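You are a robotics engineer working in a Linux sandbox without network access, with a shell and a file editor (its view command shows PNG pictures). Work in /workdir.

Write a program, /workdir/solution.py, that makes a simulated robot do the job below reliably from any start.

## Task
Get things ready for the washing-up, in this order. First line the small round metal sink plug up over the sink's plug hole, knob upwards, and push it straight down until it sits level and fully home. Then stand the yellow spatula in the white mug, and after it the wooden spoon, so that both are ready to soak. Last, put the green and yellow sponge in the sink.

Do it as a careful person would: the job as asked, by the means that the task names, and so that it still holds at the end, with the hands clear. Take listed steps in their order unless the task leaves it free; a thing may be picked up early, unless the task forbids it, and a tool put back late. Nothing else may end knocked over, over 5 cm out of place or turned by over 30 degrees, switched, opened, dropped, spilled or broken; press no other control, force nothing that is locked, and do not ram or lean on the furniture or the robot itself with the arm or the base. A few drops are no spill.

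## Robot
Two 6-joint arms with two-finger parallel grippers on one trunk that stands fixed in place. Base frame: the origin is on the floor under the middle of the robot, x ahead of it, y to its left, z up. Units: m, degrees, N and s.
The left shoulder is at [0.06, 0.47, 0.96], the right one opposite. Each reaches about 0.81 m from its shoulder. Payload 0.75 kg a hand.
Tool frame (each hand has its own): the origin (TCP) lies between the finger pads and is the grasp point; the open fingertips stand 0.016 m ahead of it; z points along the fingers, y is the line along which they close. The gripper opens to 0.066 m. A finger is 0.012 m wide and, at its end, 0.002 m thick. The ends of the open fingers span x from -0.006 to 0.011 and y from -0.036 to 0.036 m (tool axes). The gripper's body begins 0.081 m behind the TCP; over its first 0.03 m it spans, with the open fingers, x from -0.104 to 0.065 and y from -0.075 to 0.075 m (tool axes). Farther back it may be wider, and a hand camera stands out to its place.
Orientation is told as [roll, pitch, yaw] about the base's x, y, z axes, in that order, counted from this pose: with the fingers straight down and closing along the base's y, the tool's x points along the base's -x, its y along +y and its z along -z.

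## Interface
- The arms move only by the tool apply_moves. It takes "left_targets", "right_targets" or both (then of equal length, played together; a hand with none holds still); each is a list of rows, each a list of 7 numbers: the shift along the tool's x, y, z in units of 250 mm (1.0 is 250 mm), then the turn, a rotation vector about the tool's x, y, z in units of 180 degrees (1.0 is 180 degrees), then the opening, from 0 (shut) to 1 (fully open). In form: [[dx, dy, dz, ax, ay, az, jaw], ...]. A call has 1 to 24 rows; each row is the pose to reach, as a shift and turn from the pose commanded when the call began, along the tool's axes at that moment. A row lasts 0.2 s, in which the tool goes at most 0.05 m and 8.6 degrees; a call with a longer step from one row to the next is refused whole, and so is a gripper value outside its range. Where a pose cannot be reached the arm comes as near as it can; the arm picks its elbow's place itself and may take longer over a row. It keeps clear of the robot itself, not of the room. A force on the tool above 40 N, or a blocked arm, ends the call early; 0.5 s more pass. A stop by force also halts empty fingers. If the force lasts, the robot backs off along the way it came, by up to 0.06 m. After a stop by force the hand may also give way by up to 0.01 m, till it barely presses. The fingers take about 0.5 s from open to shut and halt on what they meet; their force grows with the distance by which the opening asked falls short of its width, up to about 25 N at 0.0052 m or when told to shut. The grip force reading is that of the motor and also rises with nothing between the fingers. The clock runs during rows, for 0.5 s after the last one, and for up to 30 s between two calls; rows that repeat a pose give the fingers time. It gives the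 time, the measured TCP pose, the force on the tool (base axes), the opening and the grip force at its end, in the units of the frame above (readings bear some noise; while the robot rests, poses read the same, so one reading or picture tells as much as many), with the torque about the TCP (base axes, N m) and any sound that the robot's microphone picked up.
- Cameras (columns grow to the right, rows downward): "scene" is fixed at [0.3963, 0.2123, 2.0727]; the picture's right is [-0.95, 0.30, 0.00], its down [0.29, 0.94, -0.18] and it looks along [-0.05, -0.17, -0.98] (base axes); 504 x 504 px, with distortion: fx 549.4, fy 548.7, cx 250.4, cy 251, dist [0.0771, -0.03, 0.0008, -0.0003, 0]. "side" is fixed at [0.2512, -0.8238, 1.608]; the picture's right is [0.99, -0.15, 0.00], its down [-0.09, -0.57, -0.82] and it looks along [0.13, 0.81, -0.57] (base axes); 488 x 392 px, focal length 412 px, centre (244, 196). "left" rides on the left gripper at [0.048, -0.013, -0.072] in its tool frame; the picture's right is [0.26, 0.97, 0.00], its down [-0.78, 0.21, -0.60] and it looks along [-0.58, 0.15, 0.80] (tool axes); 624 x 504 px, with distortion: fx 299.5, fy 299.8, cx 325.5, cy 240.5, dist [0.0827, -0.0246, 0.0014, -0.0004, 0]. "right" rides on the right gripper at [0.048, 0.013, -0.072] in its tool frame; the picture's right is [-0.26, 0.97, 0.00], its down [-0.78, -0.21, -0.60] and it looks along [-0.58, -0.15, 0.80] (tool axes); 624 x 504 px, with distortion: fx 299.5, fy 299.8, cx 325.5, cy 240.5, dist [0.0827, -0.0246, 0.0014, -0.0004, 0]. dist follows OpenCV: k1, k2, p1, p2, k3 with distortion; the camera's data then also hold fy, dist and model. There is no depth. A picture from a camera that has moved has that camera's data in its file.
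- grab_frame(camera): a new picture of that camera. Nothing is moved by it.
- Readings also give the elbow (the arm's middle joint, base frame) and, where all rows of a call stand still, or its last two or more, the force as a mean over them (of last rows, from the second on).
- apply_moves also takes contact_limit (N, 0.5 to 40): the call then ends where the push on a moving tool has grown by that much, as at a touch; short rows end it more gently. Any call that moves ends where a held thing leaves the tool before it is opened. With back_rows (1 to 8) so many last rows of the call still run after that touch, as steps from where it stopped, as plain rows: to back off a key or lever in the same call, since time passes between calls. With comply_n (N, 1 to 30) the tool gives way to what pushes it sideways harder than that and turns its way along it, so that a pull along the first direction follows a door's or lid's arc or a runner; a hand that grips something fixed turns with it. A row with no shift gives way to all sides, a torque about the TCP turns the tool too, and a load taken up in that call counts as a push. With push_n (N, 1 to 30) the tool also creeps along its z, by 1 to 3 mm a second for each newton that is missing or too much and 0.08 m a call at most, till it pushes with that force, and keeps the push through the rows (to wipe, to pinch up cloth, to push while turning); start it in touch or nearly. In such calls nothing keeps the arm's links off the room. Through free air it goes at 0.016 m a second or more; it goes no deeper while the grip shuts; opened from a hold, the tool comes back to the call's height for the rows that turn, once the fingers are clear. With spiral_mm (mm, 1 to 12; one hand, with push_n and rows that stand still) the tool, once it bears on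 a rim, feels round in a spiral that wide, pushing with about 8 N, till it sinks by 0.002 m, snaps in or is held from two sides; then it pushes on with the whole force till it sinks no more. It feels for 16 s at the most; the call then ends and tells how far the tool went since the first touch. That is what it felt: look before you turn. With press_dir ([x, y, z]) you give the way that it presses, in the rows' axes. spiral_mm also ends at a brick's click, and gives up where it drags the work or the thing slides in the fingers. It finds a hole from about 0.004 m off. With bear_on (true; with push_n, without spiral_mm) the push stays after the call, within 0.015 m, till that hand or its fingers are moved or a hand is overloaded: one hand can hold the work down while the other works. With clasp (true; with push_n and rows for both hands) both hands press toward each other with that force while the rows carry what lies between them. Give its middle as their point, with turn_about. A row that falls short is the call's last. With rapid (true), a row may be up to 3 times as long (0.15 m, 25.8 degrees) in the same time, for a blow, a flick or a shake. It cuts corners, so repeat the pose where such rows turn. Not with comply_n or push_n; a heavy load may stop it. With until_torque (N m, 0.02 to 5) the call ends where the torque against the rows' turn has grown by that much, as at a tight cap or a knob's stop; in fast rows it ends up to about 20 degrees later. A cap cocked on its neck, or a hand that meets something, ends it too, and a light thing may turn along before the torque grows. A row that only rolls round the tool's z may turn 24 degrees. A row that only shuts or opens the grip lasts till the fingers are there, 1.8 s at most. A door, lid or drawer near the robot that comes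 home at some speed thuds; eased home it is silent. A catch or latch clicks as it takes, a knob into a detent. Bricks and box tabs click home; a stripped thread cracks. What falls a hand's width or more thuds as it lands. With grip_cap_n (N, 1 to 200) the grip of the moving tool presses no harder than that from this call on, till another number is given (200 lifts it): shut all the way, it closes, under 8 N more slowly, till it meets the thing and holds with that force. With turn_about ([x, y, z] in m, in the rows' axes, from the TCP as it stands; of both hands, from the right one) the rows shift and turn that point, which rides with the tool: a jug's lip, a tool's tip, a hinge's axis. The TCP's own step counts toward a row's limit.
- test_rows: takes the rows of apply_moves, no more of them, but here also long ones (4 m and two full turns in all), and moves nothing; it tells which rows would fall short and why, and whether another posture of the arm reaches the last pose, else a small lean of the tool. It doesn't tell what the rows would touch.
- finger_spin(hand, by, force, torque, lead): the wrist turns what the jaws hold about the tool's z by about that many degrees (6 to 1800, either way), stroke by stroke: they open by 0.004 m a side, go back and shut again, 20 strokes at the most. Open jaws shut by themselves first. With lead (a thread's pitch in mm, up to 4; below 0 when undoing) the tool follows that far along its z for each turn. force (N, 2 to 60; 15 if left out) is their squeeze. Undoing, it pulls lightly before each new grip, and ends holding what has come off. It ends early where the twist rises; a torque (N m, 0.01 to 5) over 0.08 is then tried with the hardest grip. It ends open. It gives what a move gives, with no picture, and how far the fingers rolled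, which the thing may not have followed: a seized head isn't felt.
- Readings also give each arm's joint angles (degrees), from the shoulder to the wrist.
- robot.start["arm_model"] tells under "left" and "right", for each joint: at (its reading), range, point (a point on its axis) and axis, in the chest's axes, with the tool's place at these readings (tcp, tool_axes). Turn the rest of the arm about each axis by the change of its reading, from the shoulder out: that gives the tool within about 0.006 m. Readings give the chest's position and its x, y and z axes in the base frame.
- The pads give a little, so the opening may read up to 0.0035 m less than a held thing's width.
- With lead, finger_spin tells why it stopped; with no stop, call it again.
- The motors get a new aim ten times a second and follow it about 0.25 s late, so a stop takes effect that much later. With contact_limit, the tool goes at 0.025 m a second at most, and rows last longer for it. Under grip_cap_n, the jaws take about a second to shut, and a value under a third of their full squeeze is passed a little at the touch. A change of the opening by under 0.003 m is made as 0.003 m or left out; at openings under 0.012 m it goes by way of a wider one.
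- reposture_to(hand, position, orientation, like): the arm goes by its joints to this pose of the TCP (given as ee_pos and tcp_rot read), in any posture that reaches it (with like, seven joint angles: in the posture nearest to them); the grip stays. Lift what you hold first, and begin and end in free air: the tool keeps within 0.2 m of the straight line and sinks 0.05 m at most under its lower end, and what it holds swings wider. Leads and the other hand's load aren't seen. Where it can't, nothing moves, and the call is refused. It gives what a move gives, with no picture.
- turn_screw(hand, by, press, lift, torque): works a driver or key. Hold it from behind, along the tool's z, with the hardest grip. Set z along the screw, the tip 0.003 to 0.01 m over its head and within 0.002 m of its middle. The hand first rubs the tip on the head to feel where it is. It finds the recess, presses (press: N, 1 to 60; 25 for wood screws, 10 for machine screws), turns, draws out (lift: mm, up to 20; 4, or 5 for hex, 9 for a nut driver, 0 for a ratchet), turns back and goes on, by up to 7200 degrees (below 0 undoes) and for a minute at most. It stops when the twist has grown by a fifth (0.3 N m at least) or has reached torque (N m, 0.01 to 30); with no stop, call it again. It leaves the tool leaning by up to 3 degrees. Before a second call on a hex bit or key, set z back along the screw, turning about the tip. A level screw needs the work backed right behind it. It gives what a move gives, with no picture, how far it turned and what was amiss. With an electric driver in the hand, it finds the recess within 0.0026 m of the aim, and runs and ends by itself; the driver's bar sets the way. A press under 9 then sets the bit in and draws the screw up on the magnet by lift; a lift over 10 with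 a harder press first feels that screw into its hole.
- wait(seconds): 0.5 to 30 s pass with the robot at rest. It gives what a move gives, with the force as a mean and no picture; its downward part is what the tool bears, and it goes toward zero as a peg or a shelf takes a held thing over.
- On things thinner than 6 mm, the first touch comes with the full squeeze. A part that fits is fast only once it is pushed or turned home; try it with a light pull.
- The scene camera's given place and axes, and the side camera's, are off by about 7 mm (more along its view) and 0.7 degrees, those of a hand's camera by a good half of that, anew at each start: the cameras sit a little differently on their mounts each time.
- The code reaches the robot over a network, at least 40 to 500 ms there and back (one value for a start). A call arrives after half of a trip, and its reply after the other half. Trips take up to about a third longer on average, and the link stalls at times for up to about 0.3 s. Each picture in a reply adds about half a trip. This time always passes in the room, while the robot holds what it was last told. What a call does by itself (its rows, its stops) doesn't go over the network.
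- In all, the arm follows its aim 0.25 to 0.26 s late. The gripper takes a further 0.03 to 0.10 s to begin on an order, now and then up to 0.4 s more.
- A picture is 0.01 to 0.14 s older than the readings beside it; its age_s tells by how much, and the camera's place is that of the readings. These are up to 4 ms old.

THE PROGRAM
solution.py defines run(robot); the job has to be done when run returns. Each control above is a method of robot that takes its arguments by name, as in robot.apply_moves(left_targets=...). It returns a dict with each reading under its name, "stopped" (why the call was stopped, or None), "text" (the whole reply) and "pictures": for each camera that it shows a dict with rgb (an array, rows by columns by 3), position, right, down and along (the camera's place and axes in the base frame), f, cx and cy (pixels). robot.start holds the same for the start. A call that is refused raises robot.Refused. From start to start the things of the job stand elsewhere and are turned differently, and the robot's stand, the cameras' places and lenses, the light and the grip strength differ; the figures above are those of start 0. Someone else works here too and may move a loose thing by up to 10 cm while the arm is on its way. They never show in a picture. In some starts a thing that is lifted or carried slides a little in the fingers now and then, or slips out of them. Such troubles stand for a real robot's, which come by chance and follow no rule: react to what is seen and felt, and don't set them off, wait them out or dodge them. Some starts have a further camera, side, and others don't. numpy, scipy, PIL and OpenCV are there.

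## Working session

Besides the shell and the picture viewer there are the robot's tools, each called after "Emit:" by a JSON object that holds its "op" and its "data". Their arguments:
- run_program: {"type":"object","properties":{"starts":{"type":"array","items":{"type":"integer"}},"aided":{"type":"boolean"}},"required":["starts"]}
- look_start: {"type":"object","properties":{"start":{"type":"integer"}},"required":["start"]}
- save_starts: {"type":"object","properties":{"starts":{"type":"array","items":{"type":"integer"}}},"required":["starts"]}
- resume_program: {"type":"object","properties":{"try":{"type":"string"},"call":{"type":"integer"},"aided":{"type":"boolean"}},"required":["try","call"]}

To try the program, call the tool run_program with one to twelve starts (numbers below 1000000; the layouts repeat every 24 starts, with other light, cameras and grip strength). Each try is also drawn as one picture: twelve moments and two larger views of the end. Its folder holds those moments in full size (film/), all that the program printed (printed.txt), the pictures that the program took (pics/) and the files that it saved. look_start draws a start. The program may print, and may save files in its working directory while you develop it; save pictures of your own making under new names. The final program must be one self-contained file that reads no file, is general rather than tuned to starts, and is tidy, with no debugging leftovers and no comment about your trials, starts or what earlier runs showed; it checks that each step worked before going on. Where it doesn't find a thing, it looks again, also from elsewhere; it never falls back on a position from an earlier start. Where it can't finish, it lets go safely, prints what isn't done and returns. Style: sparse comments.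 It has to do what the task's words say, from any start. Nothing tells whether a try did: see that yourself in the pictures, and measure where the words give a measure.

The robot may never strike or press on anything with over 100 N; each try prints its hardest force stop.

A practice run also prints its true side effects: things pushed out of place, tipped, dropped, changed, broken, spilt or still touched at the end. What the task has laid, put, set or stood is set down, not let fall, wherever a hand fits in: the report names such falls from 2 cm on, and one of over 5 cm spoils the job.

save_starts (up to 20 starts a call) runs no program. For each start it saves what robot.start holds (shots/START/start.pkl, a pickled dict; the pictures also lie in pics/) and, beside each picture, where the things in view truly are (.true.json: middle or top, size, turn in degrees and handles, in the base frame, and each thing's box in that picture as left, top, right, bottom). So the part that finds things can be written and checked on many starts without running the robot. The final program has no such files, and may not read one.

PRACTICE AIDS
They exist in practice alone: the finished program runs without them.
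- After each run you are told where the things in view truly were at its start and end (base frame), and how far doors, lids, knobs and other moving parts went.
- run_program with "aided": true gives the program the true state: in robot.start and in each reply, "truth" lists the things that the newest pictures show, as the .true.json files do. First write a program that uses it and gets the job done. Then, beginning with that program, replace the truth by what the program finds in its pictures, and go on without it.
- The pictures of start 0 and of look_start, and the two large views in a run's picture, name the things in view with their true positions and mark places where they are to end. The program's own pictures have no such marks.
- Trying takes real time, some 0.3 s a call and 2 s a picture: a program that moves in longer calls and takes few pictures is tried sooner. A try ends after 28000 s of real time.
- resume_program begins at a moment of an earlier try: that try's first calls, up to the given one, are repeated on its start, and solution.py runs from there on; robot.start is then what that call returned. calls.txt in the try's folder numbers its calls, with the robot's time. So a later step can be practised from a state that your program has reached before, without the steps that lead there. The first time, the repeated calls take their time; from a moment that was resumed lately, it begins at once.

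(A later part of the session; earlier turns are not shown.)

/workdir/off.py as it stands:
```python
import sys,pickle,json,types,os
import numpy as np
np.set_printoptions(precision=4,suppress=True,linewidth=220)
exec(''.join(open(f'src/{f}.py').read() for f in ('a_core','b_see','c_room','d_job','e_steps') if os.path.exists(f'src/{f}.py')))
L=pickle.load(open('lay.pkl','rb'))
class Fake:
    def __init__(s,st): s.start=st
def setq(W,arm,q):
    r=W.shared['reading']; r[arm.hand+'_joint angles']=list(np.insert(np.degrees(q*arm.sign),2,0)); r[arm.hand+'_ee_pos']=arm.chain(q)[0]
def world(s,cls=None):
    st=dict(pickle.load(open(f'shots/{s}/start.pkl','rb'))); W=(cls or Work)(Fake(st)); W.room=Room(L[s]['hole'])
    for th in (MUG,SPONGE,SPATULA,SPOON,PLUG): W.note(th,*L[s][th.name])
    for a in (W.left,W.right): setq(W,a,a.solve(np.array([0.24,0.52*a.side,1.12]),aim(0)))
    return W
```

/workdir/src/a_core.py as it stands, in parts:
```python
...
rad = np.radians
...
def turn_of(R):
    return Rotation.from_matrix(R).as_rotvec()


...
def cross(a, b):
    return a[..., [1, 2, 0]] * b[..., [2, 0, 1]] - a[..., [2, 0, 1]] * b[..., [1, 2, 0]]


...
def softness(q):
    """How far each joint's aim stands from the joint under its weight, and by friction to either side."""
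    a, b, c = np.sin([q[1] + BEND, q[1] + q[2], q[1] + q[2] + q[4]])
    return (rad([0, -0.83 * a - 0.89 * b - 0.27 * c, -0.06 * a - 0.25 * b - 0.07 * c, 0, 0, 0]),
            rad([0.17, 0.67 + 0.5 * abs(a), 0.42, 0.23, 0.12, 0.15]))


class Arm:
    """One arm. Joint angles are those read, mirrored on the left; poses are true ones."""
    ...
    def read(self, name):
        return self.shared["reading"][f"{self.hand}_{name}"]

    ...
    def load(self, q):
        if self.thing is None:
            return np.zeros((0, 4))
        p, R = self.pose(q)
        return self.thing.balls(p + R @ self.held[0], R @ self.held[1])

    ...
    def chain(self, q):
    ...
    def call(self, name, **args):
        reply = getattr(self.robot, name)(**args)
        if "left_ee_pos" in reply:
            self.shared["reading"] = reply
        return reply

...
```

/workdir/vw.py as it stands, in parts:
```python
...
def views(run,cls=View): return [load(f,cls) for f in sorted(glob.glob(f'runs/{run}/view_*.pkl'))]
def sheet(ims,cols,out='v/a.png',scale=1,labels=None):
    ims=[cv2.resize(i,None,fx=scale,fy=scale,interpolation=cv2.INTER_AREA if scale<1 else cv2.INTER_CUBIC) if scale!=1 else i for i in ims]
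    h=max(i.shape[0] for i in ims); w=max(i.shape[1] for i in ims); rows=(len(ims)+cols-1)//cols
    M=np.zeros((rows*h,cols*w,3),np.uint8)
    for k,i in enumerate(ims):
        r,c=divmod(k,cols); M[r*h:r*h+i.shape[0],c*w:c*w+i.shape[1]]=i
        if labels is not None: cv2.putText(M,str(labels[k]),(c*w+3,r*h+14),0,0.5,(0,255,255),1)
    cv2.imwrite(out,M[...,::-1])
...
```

```bash
cd /workdir; cut -c1-200 runs/011_start2/log.txt | awk 'NR>14' | grep -v "nudge $" | head -150; python3 - <<'E'
from vw import *
V=views('011_start2'); ks=[k for k in range(6,len(V)) if V[k].tag!='scene'][:12]
sheet([V[k].rgb for k in ks],4,scale=0.6,labels=ks)
E
```

```text
   search sponge 0.99 [ 0.3209 -0.2655  0.91  ] 79
   search sponge 0.00 [ 0.4229 -0.3675  0.74  ] -3
   refine sponge [ 0.3201 -0.2665  0.91  ] 79 fits 1.00 seen 1.00
   spot => True
   search spatula 0.85 [0.4144 0.3465 0.91  ] 6
   search spatula 0.00 [ 0.4264 -0.2535  0.74  ] -10
   refine spatula [0.416  0.3474 0.91  ] 6 fits 0.50 seen 1.00
   spot => True
   search spoon 0.96 [0.3279 0.1455 0.91  ] -90
   search spoon 0.17 [ 0.4239 -0.0525  0.74  ] 133
   refine spoon [0.3286 0.147  0.91  ] -90 fits 0.90 seen 1.00
   spot => True
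   search plug 0.77 [ 0.3198 -0.1054  0.91  ] 0
   search plug 0.43 [ 0.6118 -0.201   0.74  ] 0
   refine plug [ 0.3201 -0.1047  0.91  ] 0 fits 0.65 seen 1.00
   spot => True
   route right margin 0.000
    mv r 18.2 n 18 to [0.3316 0.003  1.0706] err [ 2.3 -1.7  2.1] 0.2 q [60 30 45  0 90  0] F [-10 -20  -9] w 0.066 
  view 1 right t 19.3  fixed True tcp [ 0.3309 -0.0009  1.0648] innov [-0.7 -3.9 -5.8] [-0.9  1.8 -1.8]
   route right margin 0.000
    mv r 23.1 n 20 to [ 0.1714 -0.0089  1.0233] err [ 0.  -0.4 -2.6] 0.7 q [ 93  10  94 -47  62  82] F [-1 17  1] w 0.066 
  view 2 right t 24.2  fixed True tcp [ 0.1746 -0.0104  1.0216] innov [ 3.3 -1.6 -1.7] [-0.  -0.2 -0. ]
   route right margin 0.000
    mv r 29.7 n 44 to [ 0.3981 -0.1384  1.0281] err [-0.9 -0.8  2.3] 0.6 q [ 29   9  95  46  62 -86] F [0 1 6] w 0.066 
  view 3 right t 30.8  fixed True tcp [ 0.399  -0.1382  1.0307] innov [0.9 0.1 2.6] [ 0.2 -0.2 -0.5]
   route right margin 0.000
    mv r 34.3 n 21 to [ 0.2659 -0.1076  1.0255] err [ 1.2  1.3 -0.4] 0.5 q [ 61 -13 122   0  25  -2] F [ 9 10  1] w 0.066 
  view 4 right t 35.4  fixed True tcp [ 0.2658 -0.1069  1.0259] innov [-0.1  0.7  0.5] [ 0.  -0.1 -0. ]
  view 5 scene
   search plug 0.49 [ 0.3205 -0.1043  0.91  ] 0
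   refine plug [ 0.3146 -0.1075  0.91  ] 0 fits 0.76 seen 0.62
   spot => FAILED
   route right margin 0.000
    mv r 40.0 n 19 to [ 0.2367 -0.52    1.1179] err [-3.3 -0.1 -2.1] 0.6 q [-17 -32 107  -1 102 -19] F [ 3  1 -8] w 0.066 
  view 6 scene
   search plug 0.78 [ 0.3205 -0.105   0.91  ] 0
   refine plug [ 0.32   -0.1047  0.91  ] 0 fits 0.68 seen 1.00
   spot => True
   choose plug cost 0.0 p [0.0001 0.0001 0.0314] tilt 16 yaw 55 open 0.056
   grip right (0.056,) -> 0.0561 force 0.0
   route right margin 0.000
    mv r 44.9 n 18 to [ 0.299  -0.1362  1.0791] err [ 1.4 -0.1  3.2] 0.5 q [55 -1 89  0 75 -2] F [ -6 -11  -6] w 0.0561 
  view 7 right t 46.0  fixed True tcp [ 0.2994 -0.1355  1.0792] innov [0.4 0.6 0. ] [ 0.  -0.1  0. ]
   search plug 0.53 [ 0.3201 -0.1053  0.91  ] 0
   refine plug [ 0.3202 -0.1047  0.9098] 0 fits 0.89 seen 1.00
   confirm => True
    mv r 48.5 n 5 to [ 0.3101 -0.1194  0.9964] err [-0.6 -1.3 -2.5] 0.3 q [55  4 98  0 60 -2] F [2 0 7] w 0.0561 
  view 8 right t 49.6  fixed False tcp [ 0.31   -0.1193  0.996 ] innov [-0.1  0.  -0.4] [-0.1  0.   0. ]
   search plug 0.51 [ 0.3197 -0.104   0.9098] 0
   refine plug [ 0.3198 -0.1044  0.9096] 0 fits 0.89 seen 1.00
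   confirm => True
    mv r 51.3 n 2 to [ 0.3159 -0.1086  0.9607] err [-0.8  0.2  0.5] 0.3 q [ 55   8 100  -1  55  -1] F [2 1 6] w 0.0561 
    mv r 52.7 n 1 to [ 0.3201 -0.1039  0.9406] err [0.2 0.4 0.6] 0.1 q [ 55  10 101  -1  51  -2] F [1 2 7] w 0.0561 
   grip right (0,) -> 0.0189 force 25.9
    mv r 55.5 n 2 to [ 0.3212 -0.1034  0.9784] err [ 1.2  0.5 -1.7] 0.5 q [55  8 96  0 58 -2] F [ 1  2 -8] w 0.0189 
   pick => True
   route right margin 0.000
    mv r 58.8 n 15 to [ 0.5539 -0.1446  0.8248] err [-0.6  1.4  3.5] 0.3 q [35 46 65 -4 52  9] F [3 2 4] w 0.0189 
      TRUE plug (0.561, -0.145, 0.808) 131.0 0
  view 9 right t 59.9  fixed False tcp [ 0.5538 -0.1448  0.8244] innov [-0.  -0.2 -0.5] [-0.  0. -0.]
   search plug hole 0.57 [ 0.6154 -0.211   0.74  ] 0
   refine plug hole [ 0.6141 -0.2098  0.7415] 0 fits 0.78 seen 0.81
   refine plug [ 0.5536 -0.1451  0.7937] 0 fits 0.82 seen 0.71
    mv r 61.9 n 5 to [ 0.6147 -0.2094  0.8125] err [0.4 0.2 0.4] 0.4 q [25 52 56 -1 54 -2] F [-22 -10   2] w 0.0189 
    mv r 63.3 n 1 to [ 0.6139 -0.2128  0.782 ] err [-0.3 -3.2 -2.2] 0.8 q [25 55 56 -1 52 -1] F [-3 -1  5] w 0.0189 
    mv r 64.6 n 1 to [ 0.6163 -0.2095  0.786 ] err [1.9 0.1 1.9] 0.3 q [25 55 55 -1 53 -1] F [-22 -11   2] w 0.0189 
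    mv r 65.8 n 1 to [ 0.6125 -0.21    0.7799] err [-1.8 -0.4 -4.4] 0.5 q [26 55 56 -1 52 -1] F [27 12 -8] w 0.0189 
    mv r 67.0 n 1 to [ 0.6153 -0.2087  0.7867] err [1.  0.9 2.6] 0.4 q [26 55 55 -1 53 -1] F [-2 -2 -8] w 0.0189 
    mv r 68.2 n 1 to [ 0.6135 -0.2094  0.7825] err [-0.8  0.3 -1.7] 0.1 q [26 55 56 -1 52 -1] F [26 12 -7] w 0.0189 
    mv r 69.4 n 1 to [ 0.6152 -0.2088  0.787 ] err [0.8 0.8 2.9] 0.3 q [26 55 55 -1 53 -1] F [ 4  2 -7] w 0.0189 
    mv r 70.6 n 1 to [ 0.6125 -0.2109  0.7814] err [-1.8 -1.3 -2.8] 0.4 q [25 55 56 -1 52 -1] F [24 12 -7] w 0.0189 
    mv r 72.0 n 1 to [ 0.618  -0.2078  0.7772] err [3.6 1.8 7.2] 1.1 q [25 56 56  0 50 -2] F [-15  -6   4] w 0.0189 
      TRUE plug (0.626, -0.208, 0.761) 131.0 1
  view 10 right t 73.1  fixed False tcp [ 0.6181 -0.2078  0.7771] innov [ 0.1 -0.  -0.1] [ 0. -0. -0.]
   refine plug hole [ 0.6138 -0.2102  0.741 ] 0 fits 0.78 seen 0.56
   plug_offset [ 0.6138 -0.2102  0.741 ] [-6.9 -6.2  0. ]
    mv r 74.8 n 1 to [ 0.6242 -0.2019  0.7768] err [-0.7 -0.2 -0.4] 0.4 q [26 59 49 -1 55 -1] F [-23 -11   4] w 0.0189 
    mv r 76.0 n 1 to [ 0.624  -0.2023  0.7697] err [-1.  -0.7 -0.5] 0.1 q [26 59 50 -1 53 -1] F [1 1 6] w 0.0189 
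      TRUE plug (0.632, -0.203, 0.753) 131.0 0
  view 11 right t 77.1  fixed False tcp [ 0.6242 -0.2023  0.7696] innov [ 0.2 -0.  -0.1] [ 0.1 -0.  -0.1]
   refine plug hole [ 0.6139 -0.2103  0.7405] 0 fits 0.76 seen 0.51
   plug_offset [ 0.6139 -0.2103  0.7405] [-4.1 -9.7  0. ]
    mv r 78.8 n 1 to [ 0.6286 -0.1922  0.7772] err [0.3 0.4 0.1] 0.4 q [26 61 45 -1 56 -1] F [-25 -13   3] w 0.0189 
    mv r 80.0 n 1 to [ 0.6268 -0.1921  0.7699] err [-1.5  0.5 -0.3] 0.6 q [26 62 45 -1 56  0] F [-26 -12   6] w 0.0189 
      TRUE plug (0.635, -0.192, 0.754) 131.0 0
  view 12 right t 81.1  fixed False tcp [ 0.627  -0.1921  0.77  ] innov [0.2 0.  0.1] [ 0. -0. -0.]
   refine plug hole [ 0.6142 -0.2102  0.7408] 0 fits 0.70 seen 0.51
   plug_offset [ 0.6142 -0.2102  0.7408] [-5.5 -2.   0. ]
    mv r 82.5 n 1 to [ 0.6337 -0.1906  0.7778] err [ 1.2 -0.5  0.7] 0.3 q [26 63 42 -1 58  0] F [-26 -12   3] w 0.0189 
    mv r 83.7 n 1 to [ 0.6334 -0.1906  0.7701] err [ 0.9 -0.6 -0.1] 0.2 q [26 63 42 -1 57 -1] F [7 4 5] w 0.0189 
      TRUE plug (0.641, -0.191, 0.753) 132.0 0
  view 13 right t 84.8  fixed False tcp [ 0.6335 -0.1905  0.7699] innov [ 0.1  0.1 -0.2] [ 0. -0.  0.]
   refine plug hole [ 0.6143 -0.2102  0.7408] 0 fits 0.81 seen 0.50
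   plug_offset [ 0.6143 -0.2102  0.7408] [ 4.3 -6.2  0. ]
    mv r 86.6 n 1 to [ 0.6277 -0.186   0.7717] err [-1.4 -1.7 -5.5] 0.7 q [27 63 42 -2 58  0] F [28 14 -8] w 0.0189 
    mv r 87.9 n 1 to [ 0.6306 -0.1831  0.7827] err [1.4 1.3 5.7] 0.5 q [27 63 40 -2 60  1] F [-24 -12   2] w 0.0189 
    mv r 89.1 n 1 to [ 0.6264 -0.1853  0.7714] err [-2.8 -1.  -5.9] 0.6 q [27 63 42 -2 58  1] F [29 16 -7] w 0.0189 
    mv r 90.3 n 1 to [ 0.6313 -0.1821  0.7825] err [2.1 2.3 5.5] 0.8 q [27 63 40 -2 60  0] F [-27 -14   3] w 0.0189 
    mv r 91.5 n 1 to [ 0.6275 -0.186   0.7716] err [-1.7 -1.7 -5.7] 0.7 q [27 63 42 -2 58  0] F [30 15 -8] w 0.0189 
    mv r 92.8 n 1 to [ 0.631  -0.1832  0.7826] err [1.8 1.2 5.6] 0.7 q [27 63 40 -2 60  0] F [-26 -13   2] w 0.0189 
    mv r 94.0 n 1 to [ 0.6275 -0.1845  0.7738] err [-1.7 -0.2 -3.5] 0.6 q [27 63 42 -2 59  0] F [19  9 -7] w 0.0189 
    mv r 95.4 n 1 to [ 0.6279 -0.1836  0.7698] err [-1.3  0.8 -0.4] 0.1 q [27 63 43 -1 57  0] F [12  8  6] w 0.0189 
      TRUE plug (0.636, -0.184, 0.754) 132.0 0
  view 14 right t 96.5  fixed False tcp [ 0.6279 -0.1837  0.7702] innov [ 0.  -0.1  0.4] [0.1 0.1 0.1]
   refine plug hole [ 0.6143 -0.2097  0.7409] 0 fits 0.73 seen 0.51
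   plug_offset [ 0.6143 -0.2097  0.7409] [-2.7 -8.3  0. ]
    mv r 98.2 n 1 to [ 0.6335 -0.1752  0.7809] err [2.8 0.1 3.8] 0.5 q [28 65 37 -2 60  1] F [-22 -12   3] w 0.0189 
    mv r 99.4 n 1 to [ 0.6278 -0.1763  0.7715] err [-2.8 -1.  -5.8] 0.9 q [28 64 39 -2 59  1] F [25 12 -7] w 0.0189 
    mv r 100.7 n 1 to [ 0.6329 -0.1735  0.7836] err [2.2 1.9 6.6] 1.1 q [28 64 37 -2 60  1] F [-24 -13   2] w 0.0189 
    mv r 101.9 n 1 to [ 0.6285 -0.1755  0.7721] err [-2.1 -0.1 -5.2] 0.7 q [28 64 39 -2 59  1] F [ 7  4 -7] w 0.0189 
    mv r 103.1 n 1 to [ 0.6336 -0.1741  0.7828] err [2.9 1.3 5.8] 0.8 q [28 64 37 -2 60  1] F [-13  -7   4] w 0.0189 
    mv r 104.3 n 1 to [ 0.6295 -0.1782  0.7712] err [-1.1 -2.9 -6.1] 1.1 q [28 64 39 -2 59  1] F [30 16 -7] w 0.0189 
    mv r 105.5 n 1 to [ 0.6303 -0.1756  0.7767] err [-0.3 -0.2 -0.4] 0.3 q [28 64 38 -2 60  2] F [-18 -10   1] w 0.0189 
    mv r 106.7 n 1 to [ 0.6327 -0.1745  0.7771] err [2.  0.9 7.1] 0.8 q [28 64 38 -2 59  1] F [-14  -7   6] w 0.0189 
      TRUE plug (0.641, -0.175, 0.761) 132.0 1
  view 15 right t 107.8  fixed False tcp [ 0.6328 -0.1745  0.7768] innov [ 0.1 -0.  -0.3] [ 0. -0. -0.]
   refine plug hole [ 0.6137 -0.2095  0.7415] 0 fits 0.57 seen 0.56
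   plug_offset [ 0.6137 -0.2095  0.7415] [ 2.2 -5.5  0. ]
    mv r 109.3 n 1 to [ 0.6297 -0.1693  0.7758] err [-0.9 -0.3 -1.3] 0.1 q [28 65 36 -2 61  2] F [-27 -15   3] w 0.0189 
    mv r 110.5 n 1 to [ 0.6307 -0.1689  0.777 ] err [ 0.1  0.1 -0.1] 0.0 q [28 66 35 -2 61  2] F [-27 -15   3] w 0.0189 
   nudge [-0.0066 -0.0031 -0.0291] F [16.6, 7.4, 13.1] at [ 0.6326 -0.1678  0.7659]
   nudge [0.0086 0.004  0.038 ] F [-27.1, -15.3, 2.3] at [ 0.6335 -0.1678  0.7848]
   grip right (0.056,) -> 0.0558 force 0.0
    mv r 117.8 n 3 to [ 0.6166 -0.1739  0.8282] err [ -1.8   0.3 -16. ] 1.4 q [29 58 41 -2 65  2] F [28 14 -5] w 0.0558 
   seat => True
      TRUE plug (0.639, -0.169, 0.753) 132.0 0
  view 16 right t 118.9  fixed False tcp [ 0.6162 -0.1739  0.8283] innov [-0.3 -0.   0.1] [-0.   0.1  0. ]
   refine plug hole [ 0.6139 -0.2101  0.7416] 0 fits 0.64 seen 0.65
   plug_offset [ 0.6139 -0.2101  0.7416] [6.4 0.8 0. ]
   choose plug cost 0.0 p [0.0001 0.     0.0314] tilt 16 yaw 25 open 0.056
   grip right (0.056,) -> 0.0558 force 0.1
   route right margin 0.000
    mv r 121.6 n 4 to [ 0.6061 -0.2172  0.8317] err [ 0.7 -1.   1.1] 0.2 q [25 48 60 -1 55 -2] F [25 12 -4] w 0.0558 
  view 17 right t 123.0  fixed False tcp [ 0.6059 -0.2174  0.8318] innov [-0.3 -0.2  0.1] [ 0.  0. -0.]
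   search plug 0.31 [ 0.6187 -0.2154  0.7416] 0
   refine plug [ 0.6155 -0.216   0.7451] 0 fits 0.43 seen 1.00
   confirm => True
    mv r 124.8 n 2 to [ 0.6128 -0.2172  0.7984] err [2.2 1.1 2.7] 0.3 q [25 52 58 -1 52 -2] F [-19  -8   4] w 0.0558 
    mv r 126.0 n 1 to [ 0.6091 -0.2196  0.7905] err [-1.5 -1.4 -5.4] 0.4 q [25 52 60 -1 50 -2] F [12  6 -9] w 0.0558 
    mv r 127.2 n 1 to [ 0.6113 -0.2182  0.7993] err [0.7 0.1 3.6] 0.3 q [25 52 59 -1 52 -2] F [ 0 -1 -8] w 0.0558 
    mv r 128.4 n 1 to [ 0.6082 -0.2181  0.7931] err [-2.4  0.2 -2.7] 0.2 q [25 52 60 -1 50 -2] F [2 0 3] w 0.0558 
    mv r 129.7 n 1 to [ 0.6131 -0.2173  0.8007] err [2.5 1.  5.1] 0.6 q [25 52 59 -1 51 -2] F [-21  -9   2] w 0.0558 
    mv r 130.9 n 1 to [ 0.6082 -0.219   0.7915] err [-2.4 -0.8 -4.4] 0.5 q [25 52 61 -1 50 -2] F [23 10 -7] w 0.0558 
    mv r 132.1 n 1 to [ 0.6128 -0.2172  0.8002] err [2.2 1.1 4.6] 0.6 q [25 52 59 -1 51 -2] F [-21  -9   3] w 0.0558 
    mv r 133.5 n 1 to [ 0.6145 -0.2155  0.7751] err [-1.1  0.5 -0.4] 0.2 q [25 55 58 -1 50 -2] F [-19  -8   4] w 0.0558 
   grip right (0,) -> 0.0 force 15.2
   grip right (0.056,) -> 0.0561 force 0.1
    mv r 137.9 n 5 to [ 0.6151 -0.2153  0.8512] err [-0.5 -0.6 -5. ] 0.5 q [25 49 53  0 60 -2] F [ 0  0 -8] w 0.0561 
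   pick => FAILED
  view 18 scene
```

View /workdir/v/a.png

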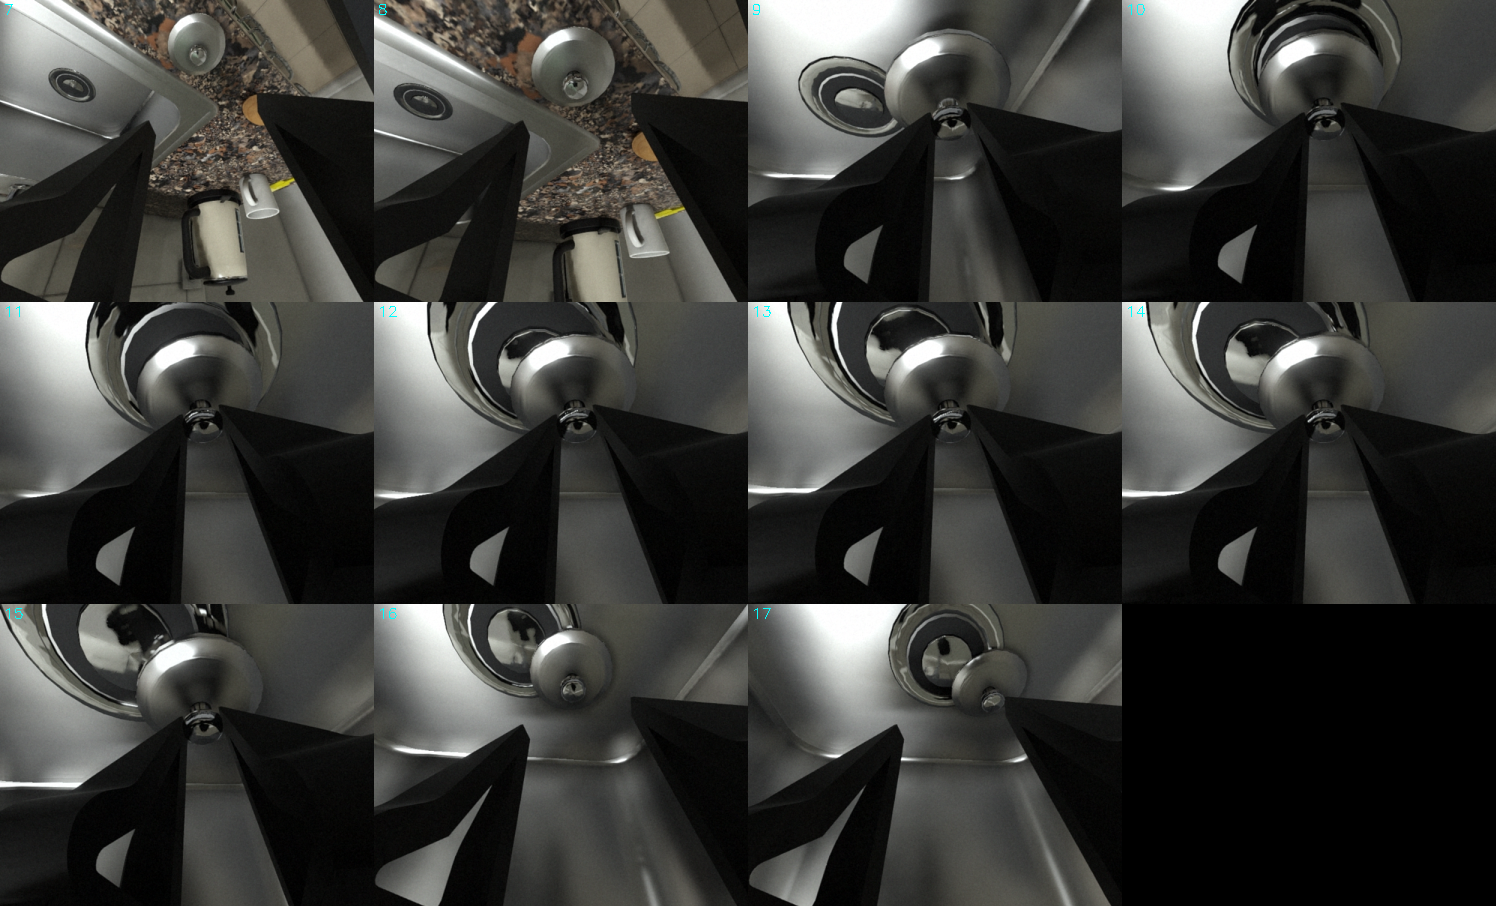

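```bash
cd /workdir; cat > m1.py <<'E'
from off import *
M=pickle.load(open('runs/011_start2/mv.pkl','rb')); W=world(2); A=W.right
lead=np.zeros(6)
for m in M:
    if m['hand']!='right': continue
    q=m['q']; p,_,ax,pt=A.chain(q); tau=cross(ax,p-pt)@m['F']+ax@m['T']
    d=m['goal']-m['q0']; way=np.where(abs(d)>rad(0.05),np.sign(d),0); sag,st=softness(m['goal'])
    l1=np.where(way==0,lead,way*st); da=d+l1-lead+sag-softness(m['q0'])[0]; aimed=m['goal']+l1+sag
    sag,st=softness(q); slid=(q-m['q0'])*way>rad(0.08); lead=np.where(slid,way*st,np.clip(aimed-q-sag,-st,st))
    if 56<m['t']<136: print('%5.1f'%m['t'],*['| want %5.2f aim %5.2f got %5.2f tau %5.2f'%(np.degrees(d[j]),np.degrees(da[j]),np.degrees(q-m['q0'])[j],tau[j]) for j in (0,1,2,4)])
E
python3 m1.py
```

```text
 58.8 | want -20.49 aim -20.55 got -20.29 tau -0.13 | want 37.94 aim 39.49 got 37.74 tau -2.60 | want -31.12 aim -31.14 got -31.44 tau -2.00 | want -6.69 aim -6.93 got -6.13 tau -0.46
 61.9 | want -9.13 aim -9.13 got -9.15 tau  0.02 | want  6.01 aim  5.98 got  5.81 tau  2.20 | want -9.16 aim -9.17 got -8.77 tau  5.93 | want  2.88 aim  3.12 got  2.33 tau  4.16
 63.3 | want  0.02 aim  0.02 got -0.15 tau -0.10 | want  2.72 aim  2.73 got  2.93 tau -1.92 | want  0.35 aim  1.20 got  0.26 tau -0.26 | want -2.72 aim -2.96 got -2.25 tau  0.71
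 64.6 | want  0.28 aim  0.44 got  0.19 tau -0.39 | want  0.22 aim  0.22 got  0.27 tau  2.75 | want -0.89 aim -1.73 got -1.29 tau  6.35 | want  0.66 aim  0.90 got  0.71 tau  4.32
 65.8 | want  0.07 aim  0.07 got  0.13 tau -0.30 | want -0.28 aim -2.53 got  0.05 tau -0.03 | want  0.95 aim  1.79 got  1.08 tau -5.82 | want -0.66 aim -0.90 got -0.64 tau -4.82
 67.0 | want -0.04 aim -0.04 got  0.00 tau -0.53 | want  0.04 aim  0.04 got -0.10 tau  5.07 | want -0.97 aim -1.82 got -1.17 tau  3.15 | want  0.93 aim  1.17 got  0.98 tau  0.63
 68.2 | want -0.04 aim -0.04 got  0.02 tau -0.17 | want -0.08 aim -0.22 got -0.17 tau -0.49 | want  0.69 aim  1.53 got  1.23 tau -5.84 | want -0.61 aim -0.85 got -1.19 tau -4.66
 69.4 | want -0.06 aim -0.30 got -0.02 tau  0.09 | want -0.01 aim -0.01 got -0.08 tau  3.74 | want -0.33 aim -1.17 got -0.76 tau  1.12 | want  0.34 aim  0.58 got  0.74 tau -0.40
 70.6 | want -0.03 aim -0.03 got -0.07 tau  0.52 | want -0.00 aim -0.00 got -0.04 tau  0.17 | want  0.60 aim  1.44 got  1.18 tau -5.15 | want -0.60 aim -0.84 got -0.82 tau -4.28
 72.0 | want -0.06 aim -0.10 got -0.17 tau  0.73 | want  1.25 aim  3.41 got  0.79 tau  0.61 | want -0.06 aim -0.90 got -0.40 tau  3.57 | want -1.75 aim -1.75 got -2.00 tau  2.79
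 74.8 | want  0.40 aim  0.74 got  0.49 tau -0.18 | want  3.21 aim  3.19 got  3.28 tau  1.97 | want -6.68 aim -6.69 got -6.81 tau  5.65 | want  4.52 aim  4.76 got  4.87 tau  4.31
 76.0 | want -0.09 aim -0.43 got -0.10 tau  0.17 | want  0.62 aim  0.62 got  0.43 tau -3.44 | want  0.16 aim  1.00 got  0.59 tau -1.90 | want -1.07 aim -1.31 got -1.18 tau -0.13
 78.8 | want  0.73 aim  1.07 got  0.79 tau -0.42 | want  1.58 aim  1.56 got  1.62 tau  2.63 | want -4.71 aim -5.55 got -4.79 tau  6.18 | want  3.05 aim  3.29 got  3.00 tau  4.80
 80.0 | want -0.07 aim -0.41 got -0.05 tau  0.44 | want  0.64 aim  0.64 got  0.76 tau  0.95 | want  0.12 aim  0.96 got -0.16 tau  5.28 | want -0.67 aim -0.91 got -0.04 tau  4.67
 82.5 | want  0.03 aim  0.03 got -0.04 tau  0.26 | want  0.84 aim  0.83 got  0.84 tau  3.01 | want -3.05 aim -3.90 got -3.14 tau  6.27 | want  1.77 aim  2.01 got  1.65 tau  4.98
 83.7 | want  0.07 aim  0.34 got -0.02 tau  0.11 | want  0.68 aim  0.68 got  0.71 tau -4.33 | want  0.12 aim  0.97 got  0.10 tau -3.42 | want -0.59 aim -0.83 got -0.76 tau -1.32
 86.6 | want  0.74 aim  0.74 got  0.73 tau -0.20 | want -0.89 aim -3.19 got -0.41 tau -0.88 | want  0.29 aim  0.29 got  0.30 tau -5.86 | want  0.81 aim  1.05 got  0.95 tau -5.81
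 87.9 | want  0.08 aim  0.08 got  0.18 tau  0.08 | want  0.23 aim  2.53 got -0.16 tau  2.91 | want -1.56 aim -2.40 got -1.78 tau  5.83 | want  1.32 aim  1.32 got  1.45 tau  4.71
 89.1 | want -0.04 aim -0.04 got -0.01 tau  0.76 | want -0.17 aim -2.46 got -0.05 tau -1.28 | want  1.44 aim  2.29 got  2.25 tau -6.18 | want -1.28 aim -1.52 got -1.63 tau -5.63
 90.3 | want -0.04 aim -0.04 got  0.01 tau -0.40 | want  0.52 aim  2.82 got  0.37 tau  3.35 | want -2.21 aim -3.05 got -2.85 tau  6.65 | want  1.69 aim  1.93 got  1.82 tau  5.39
 91.5 | want -0.10 aim -0.36 got -0.13 tau  0.05 | want -0.59 aim -2.88 got -0.12 tau -0.79 | want  2.24 aim  3.09 got  2.30 tau -5.94 | want -1.66 aim -1.90 got -1.49 tau -5.68
 92.8 | want  0.07 aim  0.41 got  0.05 tau -0.23 | want  0.31 aim  2.61 got -0.13 tau  3.44 | want -1.73 aim -2.57 got -1.81 tau  6.46 | want  1.42 aim  1.66 got  1.30 tau  5.10
 94.0 | want -0.02 aim -0.02 got  0.06 tau -0.48 | want -0.29 aim -2.59 got  0.08 tau  0.57 | want  1.67 aim  2.52 got  1.49 tau -3.21 | want -1.38 aim -1.62 got -1.00 tau -3.69
 95.4 | want -0.15 aim -0.41 got -0.05 tau  0.88 | want  0.20 aim  2.50 got -0.18 tau -5.60 | want  0.45 aim  0.45 got  1.30 tau -5.15 | want -1.30 aim -1.30 got -1.91 tau -2.44
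 98.2 | want  0.68 aim  1.02 got  0.59 tau -0.30 | want  1.78 aim  1.77 got  1.92 tau  2.35 | want -5.01 aim -5.86 got -5.92 tau  4.95 | want  3.36 aim  3.60 got  3.67 tau  4.24
 99.4 | want  0.12 aim  0.12 got  0.20 tau -0.22 | want -0.72 aim -3.02 got -0.24 tau -0.37 | want  2.17 aim  3.02 got  2.16 tau -4.65 | want -1.46 aim -1.70 got -1.02 tau -4.83
100.7 | want -0.04 aim -0.04 got  0.08 tau -0.36 | want  0.66 aim  2.96 got -0.10 tau  3.07 | want -2.45 aim -3.29 got -1.98 tau  5.87 | want  1.79 aim  2.03 got  1.01 tau  4.90
101.9 | want -0.06 aim -0.28 got  0.02 tau -0.10 | want -0.58 aim -2.88 got  0.05 tau  2.97 | want  2.44 aim  3.28 got  2.03 tau  0.23 | want -1.86 aim -2.10 got -1.34 tau -1.31
103.1 | want -0.08 aim -0.08 got -0.15 tau -0.11 | want  0.29 aim  2.59 got  0.05 tau  0.22 | want -1.59 aim -2.43 got -2.08 tau  2.41 | want  1.30 aim  1.54 got  1.20 tau  2.58
104.3 | want  0.02 aim  0.02 got -0.11 tau  0.05 | want -0.77 aim -3.07 got  0.10 tau -1.37 | want  2.67 aim  3.52 got  1.91 tau -6.11 | want -1.90 aim -2.14 got -1.00 tau -5.85
105.5 | want  0.20 aim  0.41 got  0.18 tau -0.65 | want  0.38 aim  2.69 got -0.07 tau  2.86 | want -1.95 aim -2.79 got -0.89 tau  4.73 | want  1.57 aim  1.81 got  0.70 tau  3.73
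106.7 | want -0.12 aim -0.46 got -0.12 tau  0.12 | want  0.74 aim  0.74 got  0.07 tau -0.52 | want -0.19 aim -0.19 got -0.07 tau  2.31 | want -0.58 aim -0.82 got -0.76 tau  2.94
109.3 | want  0.56 aim  0.90 got  0.60 tau -0.35 | want  1.20 aim  1.19 got  0.99 tau  3.43 | want -2.62 aim -2.62 got -1.95 tau  6.44 | want  2.18 aim  2.42 got  1.77 tau  5.40
110.5 | want -0.01 aim -0.01 got -0.01 tau -0.28 | want  0.29 aim  0.29 got  0.34 tau  3.33 | want -0.84 aim -0.84 got -0.91 tau  6.21 | want  0.55 aim  0.55 got  0.57 tau  5.27
117.8 | want  0.06 aim  0.07 got  0.17 tau -0.36 | want -10.86 aim -13.11 got -8.92 tau -1.28 | want 10.29 aim 11.14 got  9.31 tau -6.07 | want  0.58 aim  0.58 got  1.00 tau -6.09
121.6 | want -3.49 aim -3.83 got -3.68 tau  0.54 | want -9.84 aim -9.72 got -9.86 tau -0.50 | want 19.04 aim 19.05 got 18.85 tau -5.95 | want -10.80 aim -11.04 got -10.58 tau -4.68
124.8 | want -0.20 aim -0.20 got -0.11 tau  0.30 | want  3.99 aim  6.20 got  4.18 tau  1.55 | want -0.38 aim -1.21 got -1.26 tau  5.40 | want -3.67 aim -3.67 got -3.19 tau  4.17
126.0 | want -0.00 aim -0.00 got -0.03 tau  0.22 | want -0.34 aim -2.56 got -0.01 tau  2.81 | want  1.22 aim  2.06 got  1.60 tau -1.37 | want -0.88 aim -0.88 got -1.20 tau -2.31
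127.2 | want  0.07 aim  0.37 got  0.07 tau -0.34 | want -0.05 aim -0.06 got -0.42 tau  4.61 | want -1.00 aim -1.84 got -0.94 tau  2.55 | want  1.05 aim  1.29 got  1.08 tau  0.26
128.4 | want  0.03 aim  0.03 got  0.18 tau -0.49 | want  0.17 aim  2.40 got  0.03 tau -2.00 | want  0.40 aim  1.24 got  1.21 tau -1.30 | want -0.57 aim -0.81 got -1.10 tau -0.22
129.7 | want -0.12 aim -0.31 got -0.14 tau  0.38 | want  0.24 aim  0.23 got  0.01 tau  2.26 | want -1.02 aim -1.86 got -1.50 tau  5.90 | want  0.78 aim  1.02 got  0.90 tau  3.93
130.9 | want  0.02 aim  0.02 got -0.01 tau -0.23 | want -0.18 aim -2.40 got  0.01 tau  0.19 | want  1.39 aim  2.23 got  1.81 tau -5.17 | want -1.21 aim -1.45 got -1.30 tau -4.14
132.1 | want -0.03 aim -0.03 got -0.02 tau  0.53 | want  0.17 aim  2.40 got -0.07 tau  1.49 | want -1.24 aim -2.08 got -1.57 tau  5.39 | want  1.07 aim  1.31 got  1.06 tau  3.80
133.5 | want -0.11 aim -0.13 got -0.02 tau  0.42 | want  3.56 aim  3.56 got  3.35 tau  1.48 | want -2.08 aim -2.08 got -1.55 tau  5.31 | want -0.86 aim -1.10 got -1.26 tau  4.12
```

```bash
cd /workdir; awk '{print}' runs/011_start2/calls.txt | sed -n 30,42p | cut -c1-120; cat > src/exp9.py <<'E'
def run(robot):
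    sh={'reading':robot.start}; 
    class Rb: start={'arm_model':{'right':{'point':[0,[0.0601,-0.4701,0.0]]}},'chest position':np.array([-0.0001,0.0001,0.96])}
    A=Arm(Rb,'right',sh); A.robot=robot; A.jaw=0
    q=A.q; sag,st=softness(q); aim_=q+sag+st*[-1,1,-1,0,1,0]; out=[]
    def step(d):
        nonlocal aim_
        p0,R0=A.chain(aim_)[:2]; rows=[]
        for t in (0.6,0.9,1,1):
            p,R=A.chain(aim_+d*t)[:2]; rows.append([*map(float,R0.T@(p-p0)/0.25),*map(float,turn_of(R0.T@R)/np.pi),0])
        A.call('apply_moves',right_targets=rows); aim_=aim_+d
        out.append((aim_.copy(),A.q,rad(np.delete(A.read('joint angles'),2)),A.read('ee_pos'),A.read('contact_force'),A.read('ft_torque')))
    step(np.zeros(6))
    for j,s,n in ((4,0.5,3),(3,0.5,3),(0,0.25,3),(2,0.5,4),(1,0.5,7)):
        for sg in ([-1]*n+[1]*n+[-1]*(n//2+1)+[1]*(n//2+1)):
            d=np.zeros(6); d[j]=rad(s*sg); step(d)
    for k in range(6):
        d=np.zeros(6); d[1]=rad(3.0*(-1)**(k+1)); step(d)
    import pickle; pickle.dump(out,open('o.pkl','wb'))
E
cat src/a_core.py src/exp9.py > solution.py; python3 -c "
import pickle; st=pickle.load(open('shots/2/start.pkl','rb')); print(st['arm_model']['right']['point'][1],st['chest position'])"
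```

```text
30 55.5 s apply_moves
31 58.8 s apply_moves
32 59.9 s wait
33 60.0 s grab_frame
34 61.9 s apply_moves
35 63.3 s apply_moves
36 64.6 s apply_moves
37 65.8 s apply_moves
38 67.0 s apply_moves
39 68.2 s apply_moves
40 69.4 s apply_moves
41 70.6 s apply_moves
42 72.0 s apply_moves
[0.06, -0.47, 0.0] [-0.0, 0.0, 0.9599]
```

Emit:
{"op": "resume_program", "data": {"try": "011_start2", "call": 34}}

```text
start 2: the program ran to its end; ended at 165 s after 73 calls; force stops 0; side effects: run sink drain1 plug is still touched; run sink drain1 plug does not stay where it was left; picture: runs/012_start2/film.png
truly, at the start (base frame, m): plug middle [0.323, -0.105, 0.923], turned 161.0 degrees; kitchen sink plug hole top [0.623, -0.211, 0.74], turned -90.0 degrees; spatula middle [0.418, 0.352, 0.913], turned -173.0 degrees; mug middle [0.496, 0.236, 0.957], turned -102.0 degrees; wooden spoon middle [0.33, 0.15, 0.918], turned -90.0 degrees; sponge middle [0.324, -0.269, 0.926]; sink bowl inside top [0.593, -0.211, 0.74], turned -90.0 degrees; kettle switch middle [0.573, 0.212, 0.948], turned to 0.0 degrees (shut 0.0, open 14.0); kettle lid middle [0.671, 0.264, 1.125], turned to -0.0 degrees (shut 0.0, open 82.0)
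truly, at the end (base frame, m): plug middle [0.627, -0.21, 0.8], turned 132.0 degrees; kitchen sink plug hole top [0.623, -0.211, 0.74], turned -90.0 degrees; spatula middle [0.418, 0.352, 0.913], turned -173.0 degrees; mug middle [0.496, 0.236, 0.957], turned -102.0 degrees; wooden spoon middle [0.33, 0.15, 0.918], turned -90.0 degrees; sponge middle [0.324, -0.269, 0.926]; sink bowl inside top [0.593, -0.211, 0.74], turned -90.0 degrees; tap lever middle [0.828, -0.27, 0.982], turned to 0.0 degrees (shut 0.0, open 40.0); tap spout middle [0.75, -0.211, 1.182], turned to 0.0 degrees (shut 0.0, open 60.0); top kitchen unit drawer middle [0.528, 0.207, 0.79], slid to 0.0 (shut 0.0, open 0.475); kettle switch middle [0.573, 0.212, 0.948], turned to 0.0 degrees (shut 0.0, open 14.0)
truly, parts that move: kettle switch turns from 0 (shut) to 14 (open) degrees: 0 at the start, 0 to 0 on the way, 0 at the end; kettle lid turns from 0 (shut) to 82 (open) degrees: -0 at the start, -0 to -0 on the way, -0 at the end; top kitchen unit drawer slides from 0 (shut) to 475 (open) mm: 0 at the start, 0 to 0 on the way, 0 at the end; tap spout turns from 0 (shut) to 60 (open) degrees: 0 at the start, 0 to 0 on the way, 0 at the end; tap lever turns from 0 (shut) to 40 (open) degrees: 0 at the start, 0 to 0 on the way, 0 at the end; second kitchen unit drawer slides from 0 (shut) to 475 (open) mm: 0 at the start, 0 to 0 on the way, 0 at the end
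```

```bash
cd /workdir; python3 - <<'E'
import pickle,numpy as np
import matplotlib; matplotlib.use('Agg'); import matplotlib.pyplot as plt
o=pickle.load(open('runs/012_start2/o.pkl','rb')); A,Q,Qr,P,F,T=[np.array(x) for x in zip(*o)]
f,ax=plt.subplots(7,1,figsize=(14,12))
for j in range(5):
    ax[j].plot(np.degrees(A[:,j]-A[0,j]),'k.-'); ax[j].plot(np.degrees(Qr[:,j]-Qr[0,j]),'r.-'); ax[j].grid(); ax[j].set_ylabel(j)
ax[5].plot((P-P[0])*1000,'.-'); ax[5].grid(); ax[6].plot(F,'.-'); ax[6].grid()
plt.tight_layout(); plt.savefig('v/a.png',dpi=90)
E
```

```text
Traceback (most recent call last):
  File "<stdin>", line 2, in <module>
ModuleNotFoundError: No module named 'matplotlib'
```

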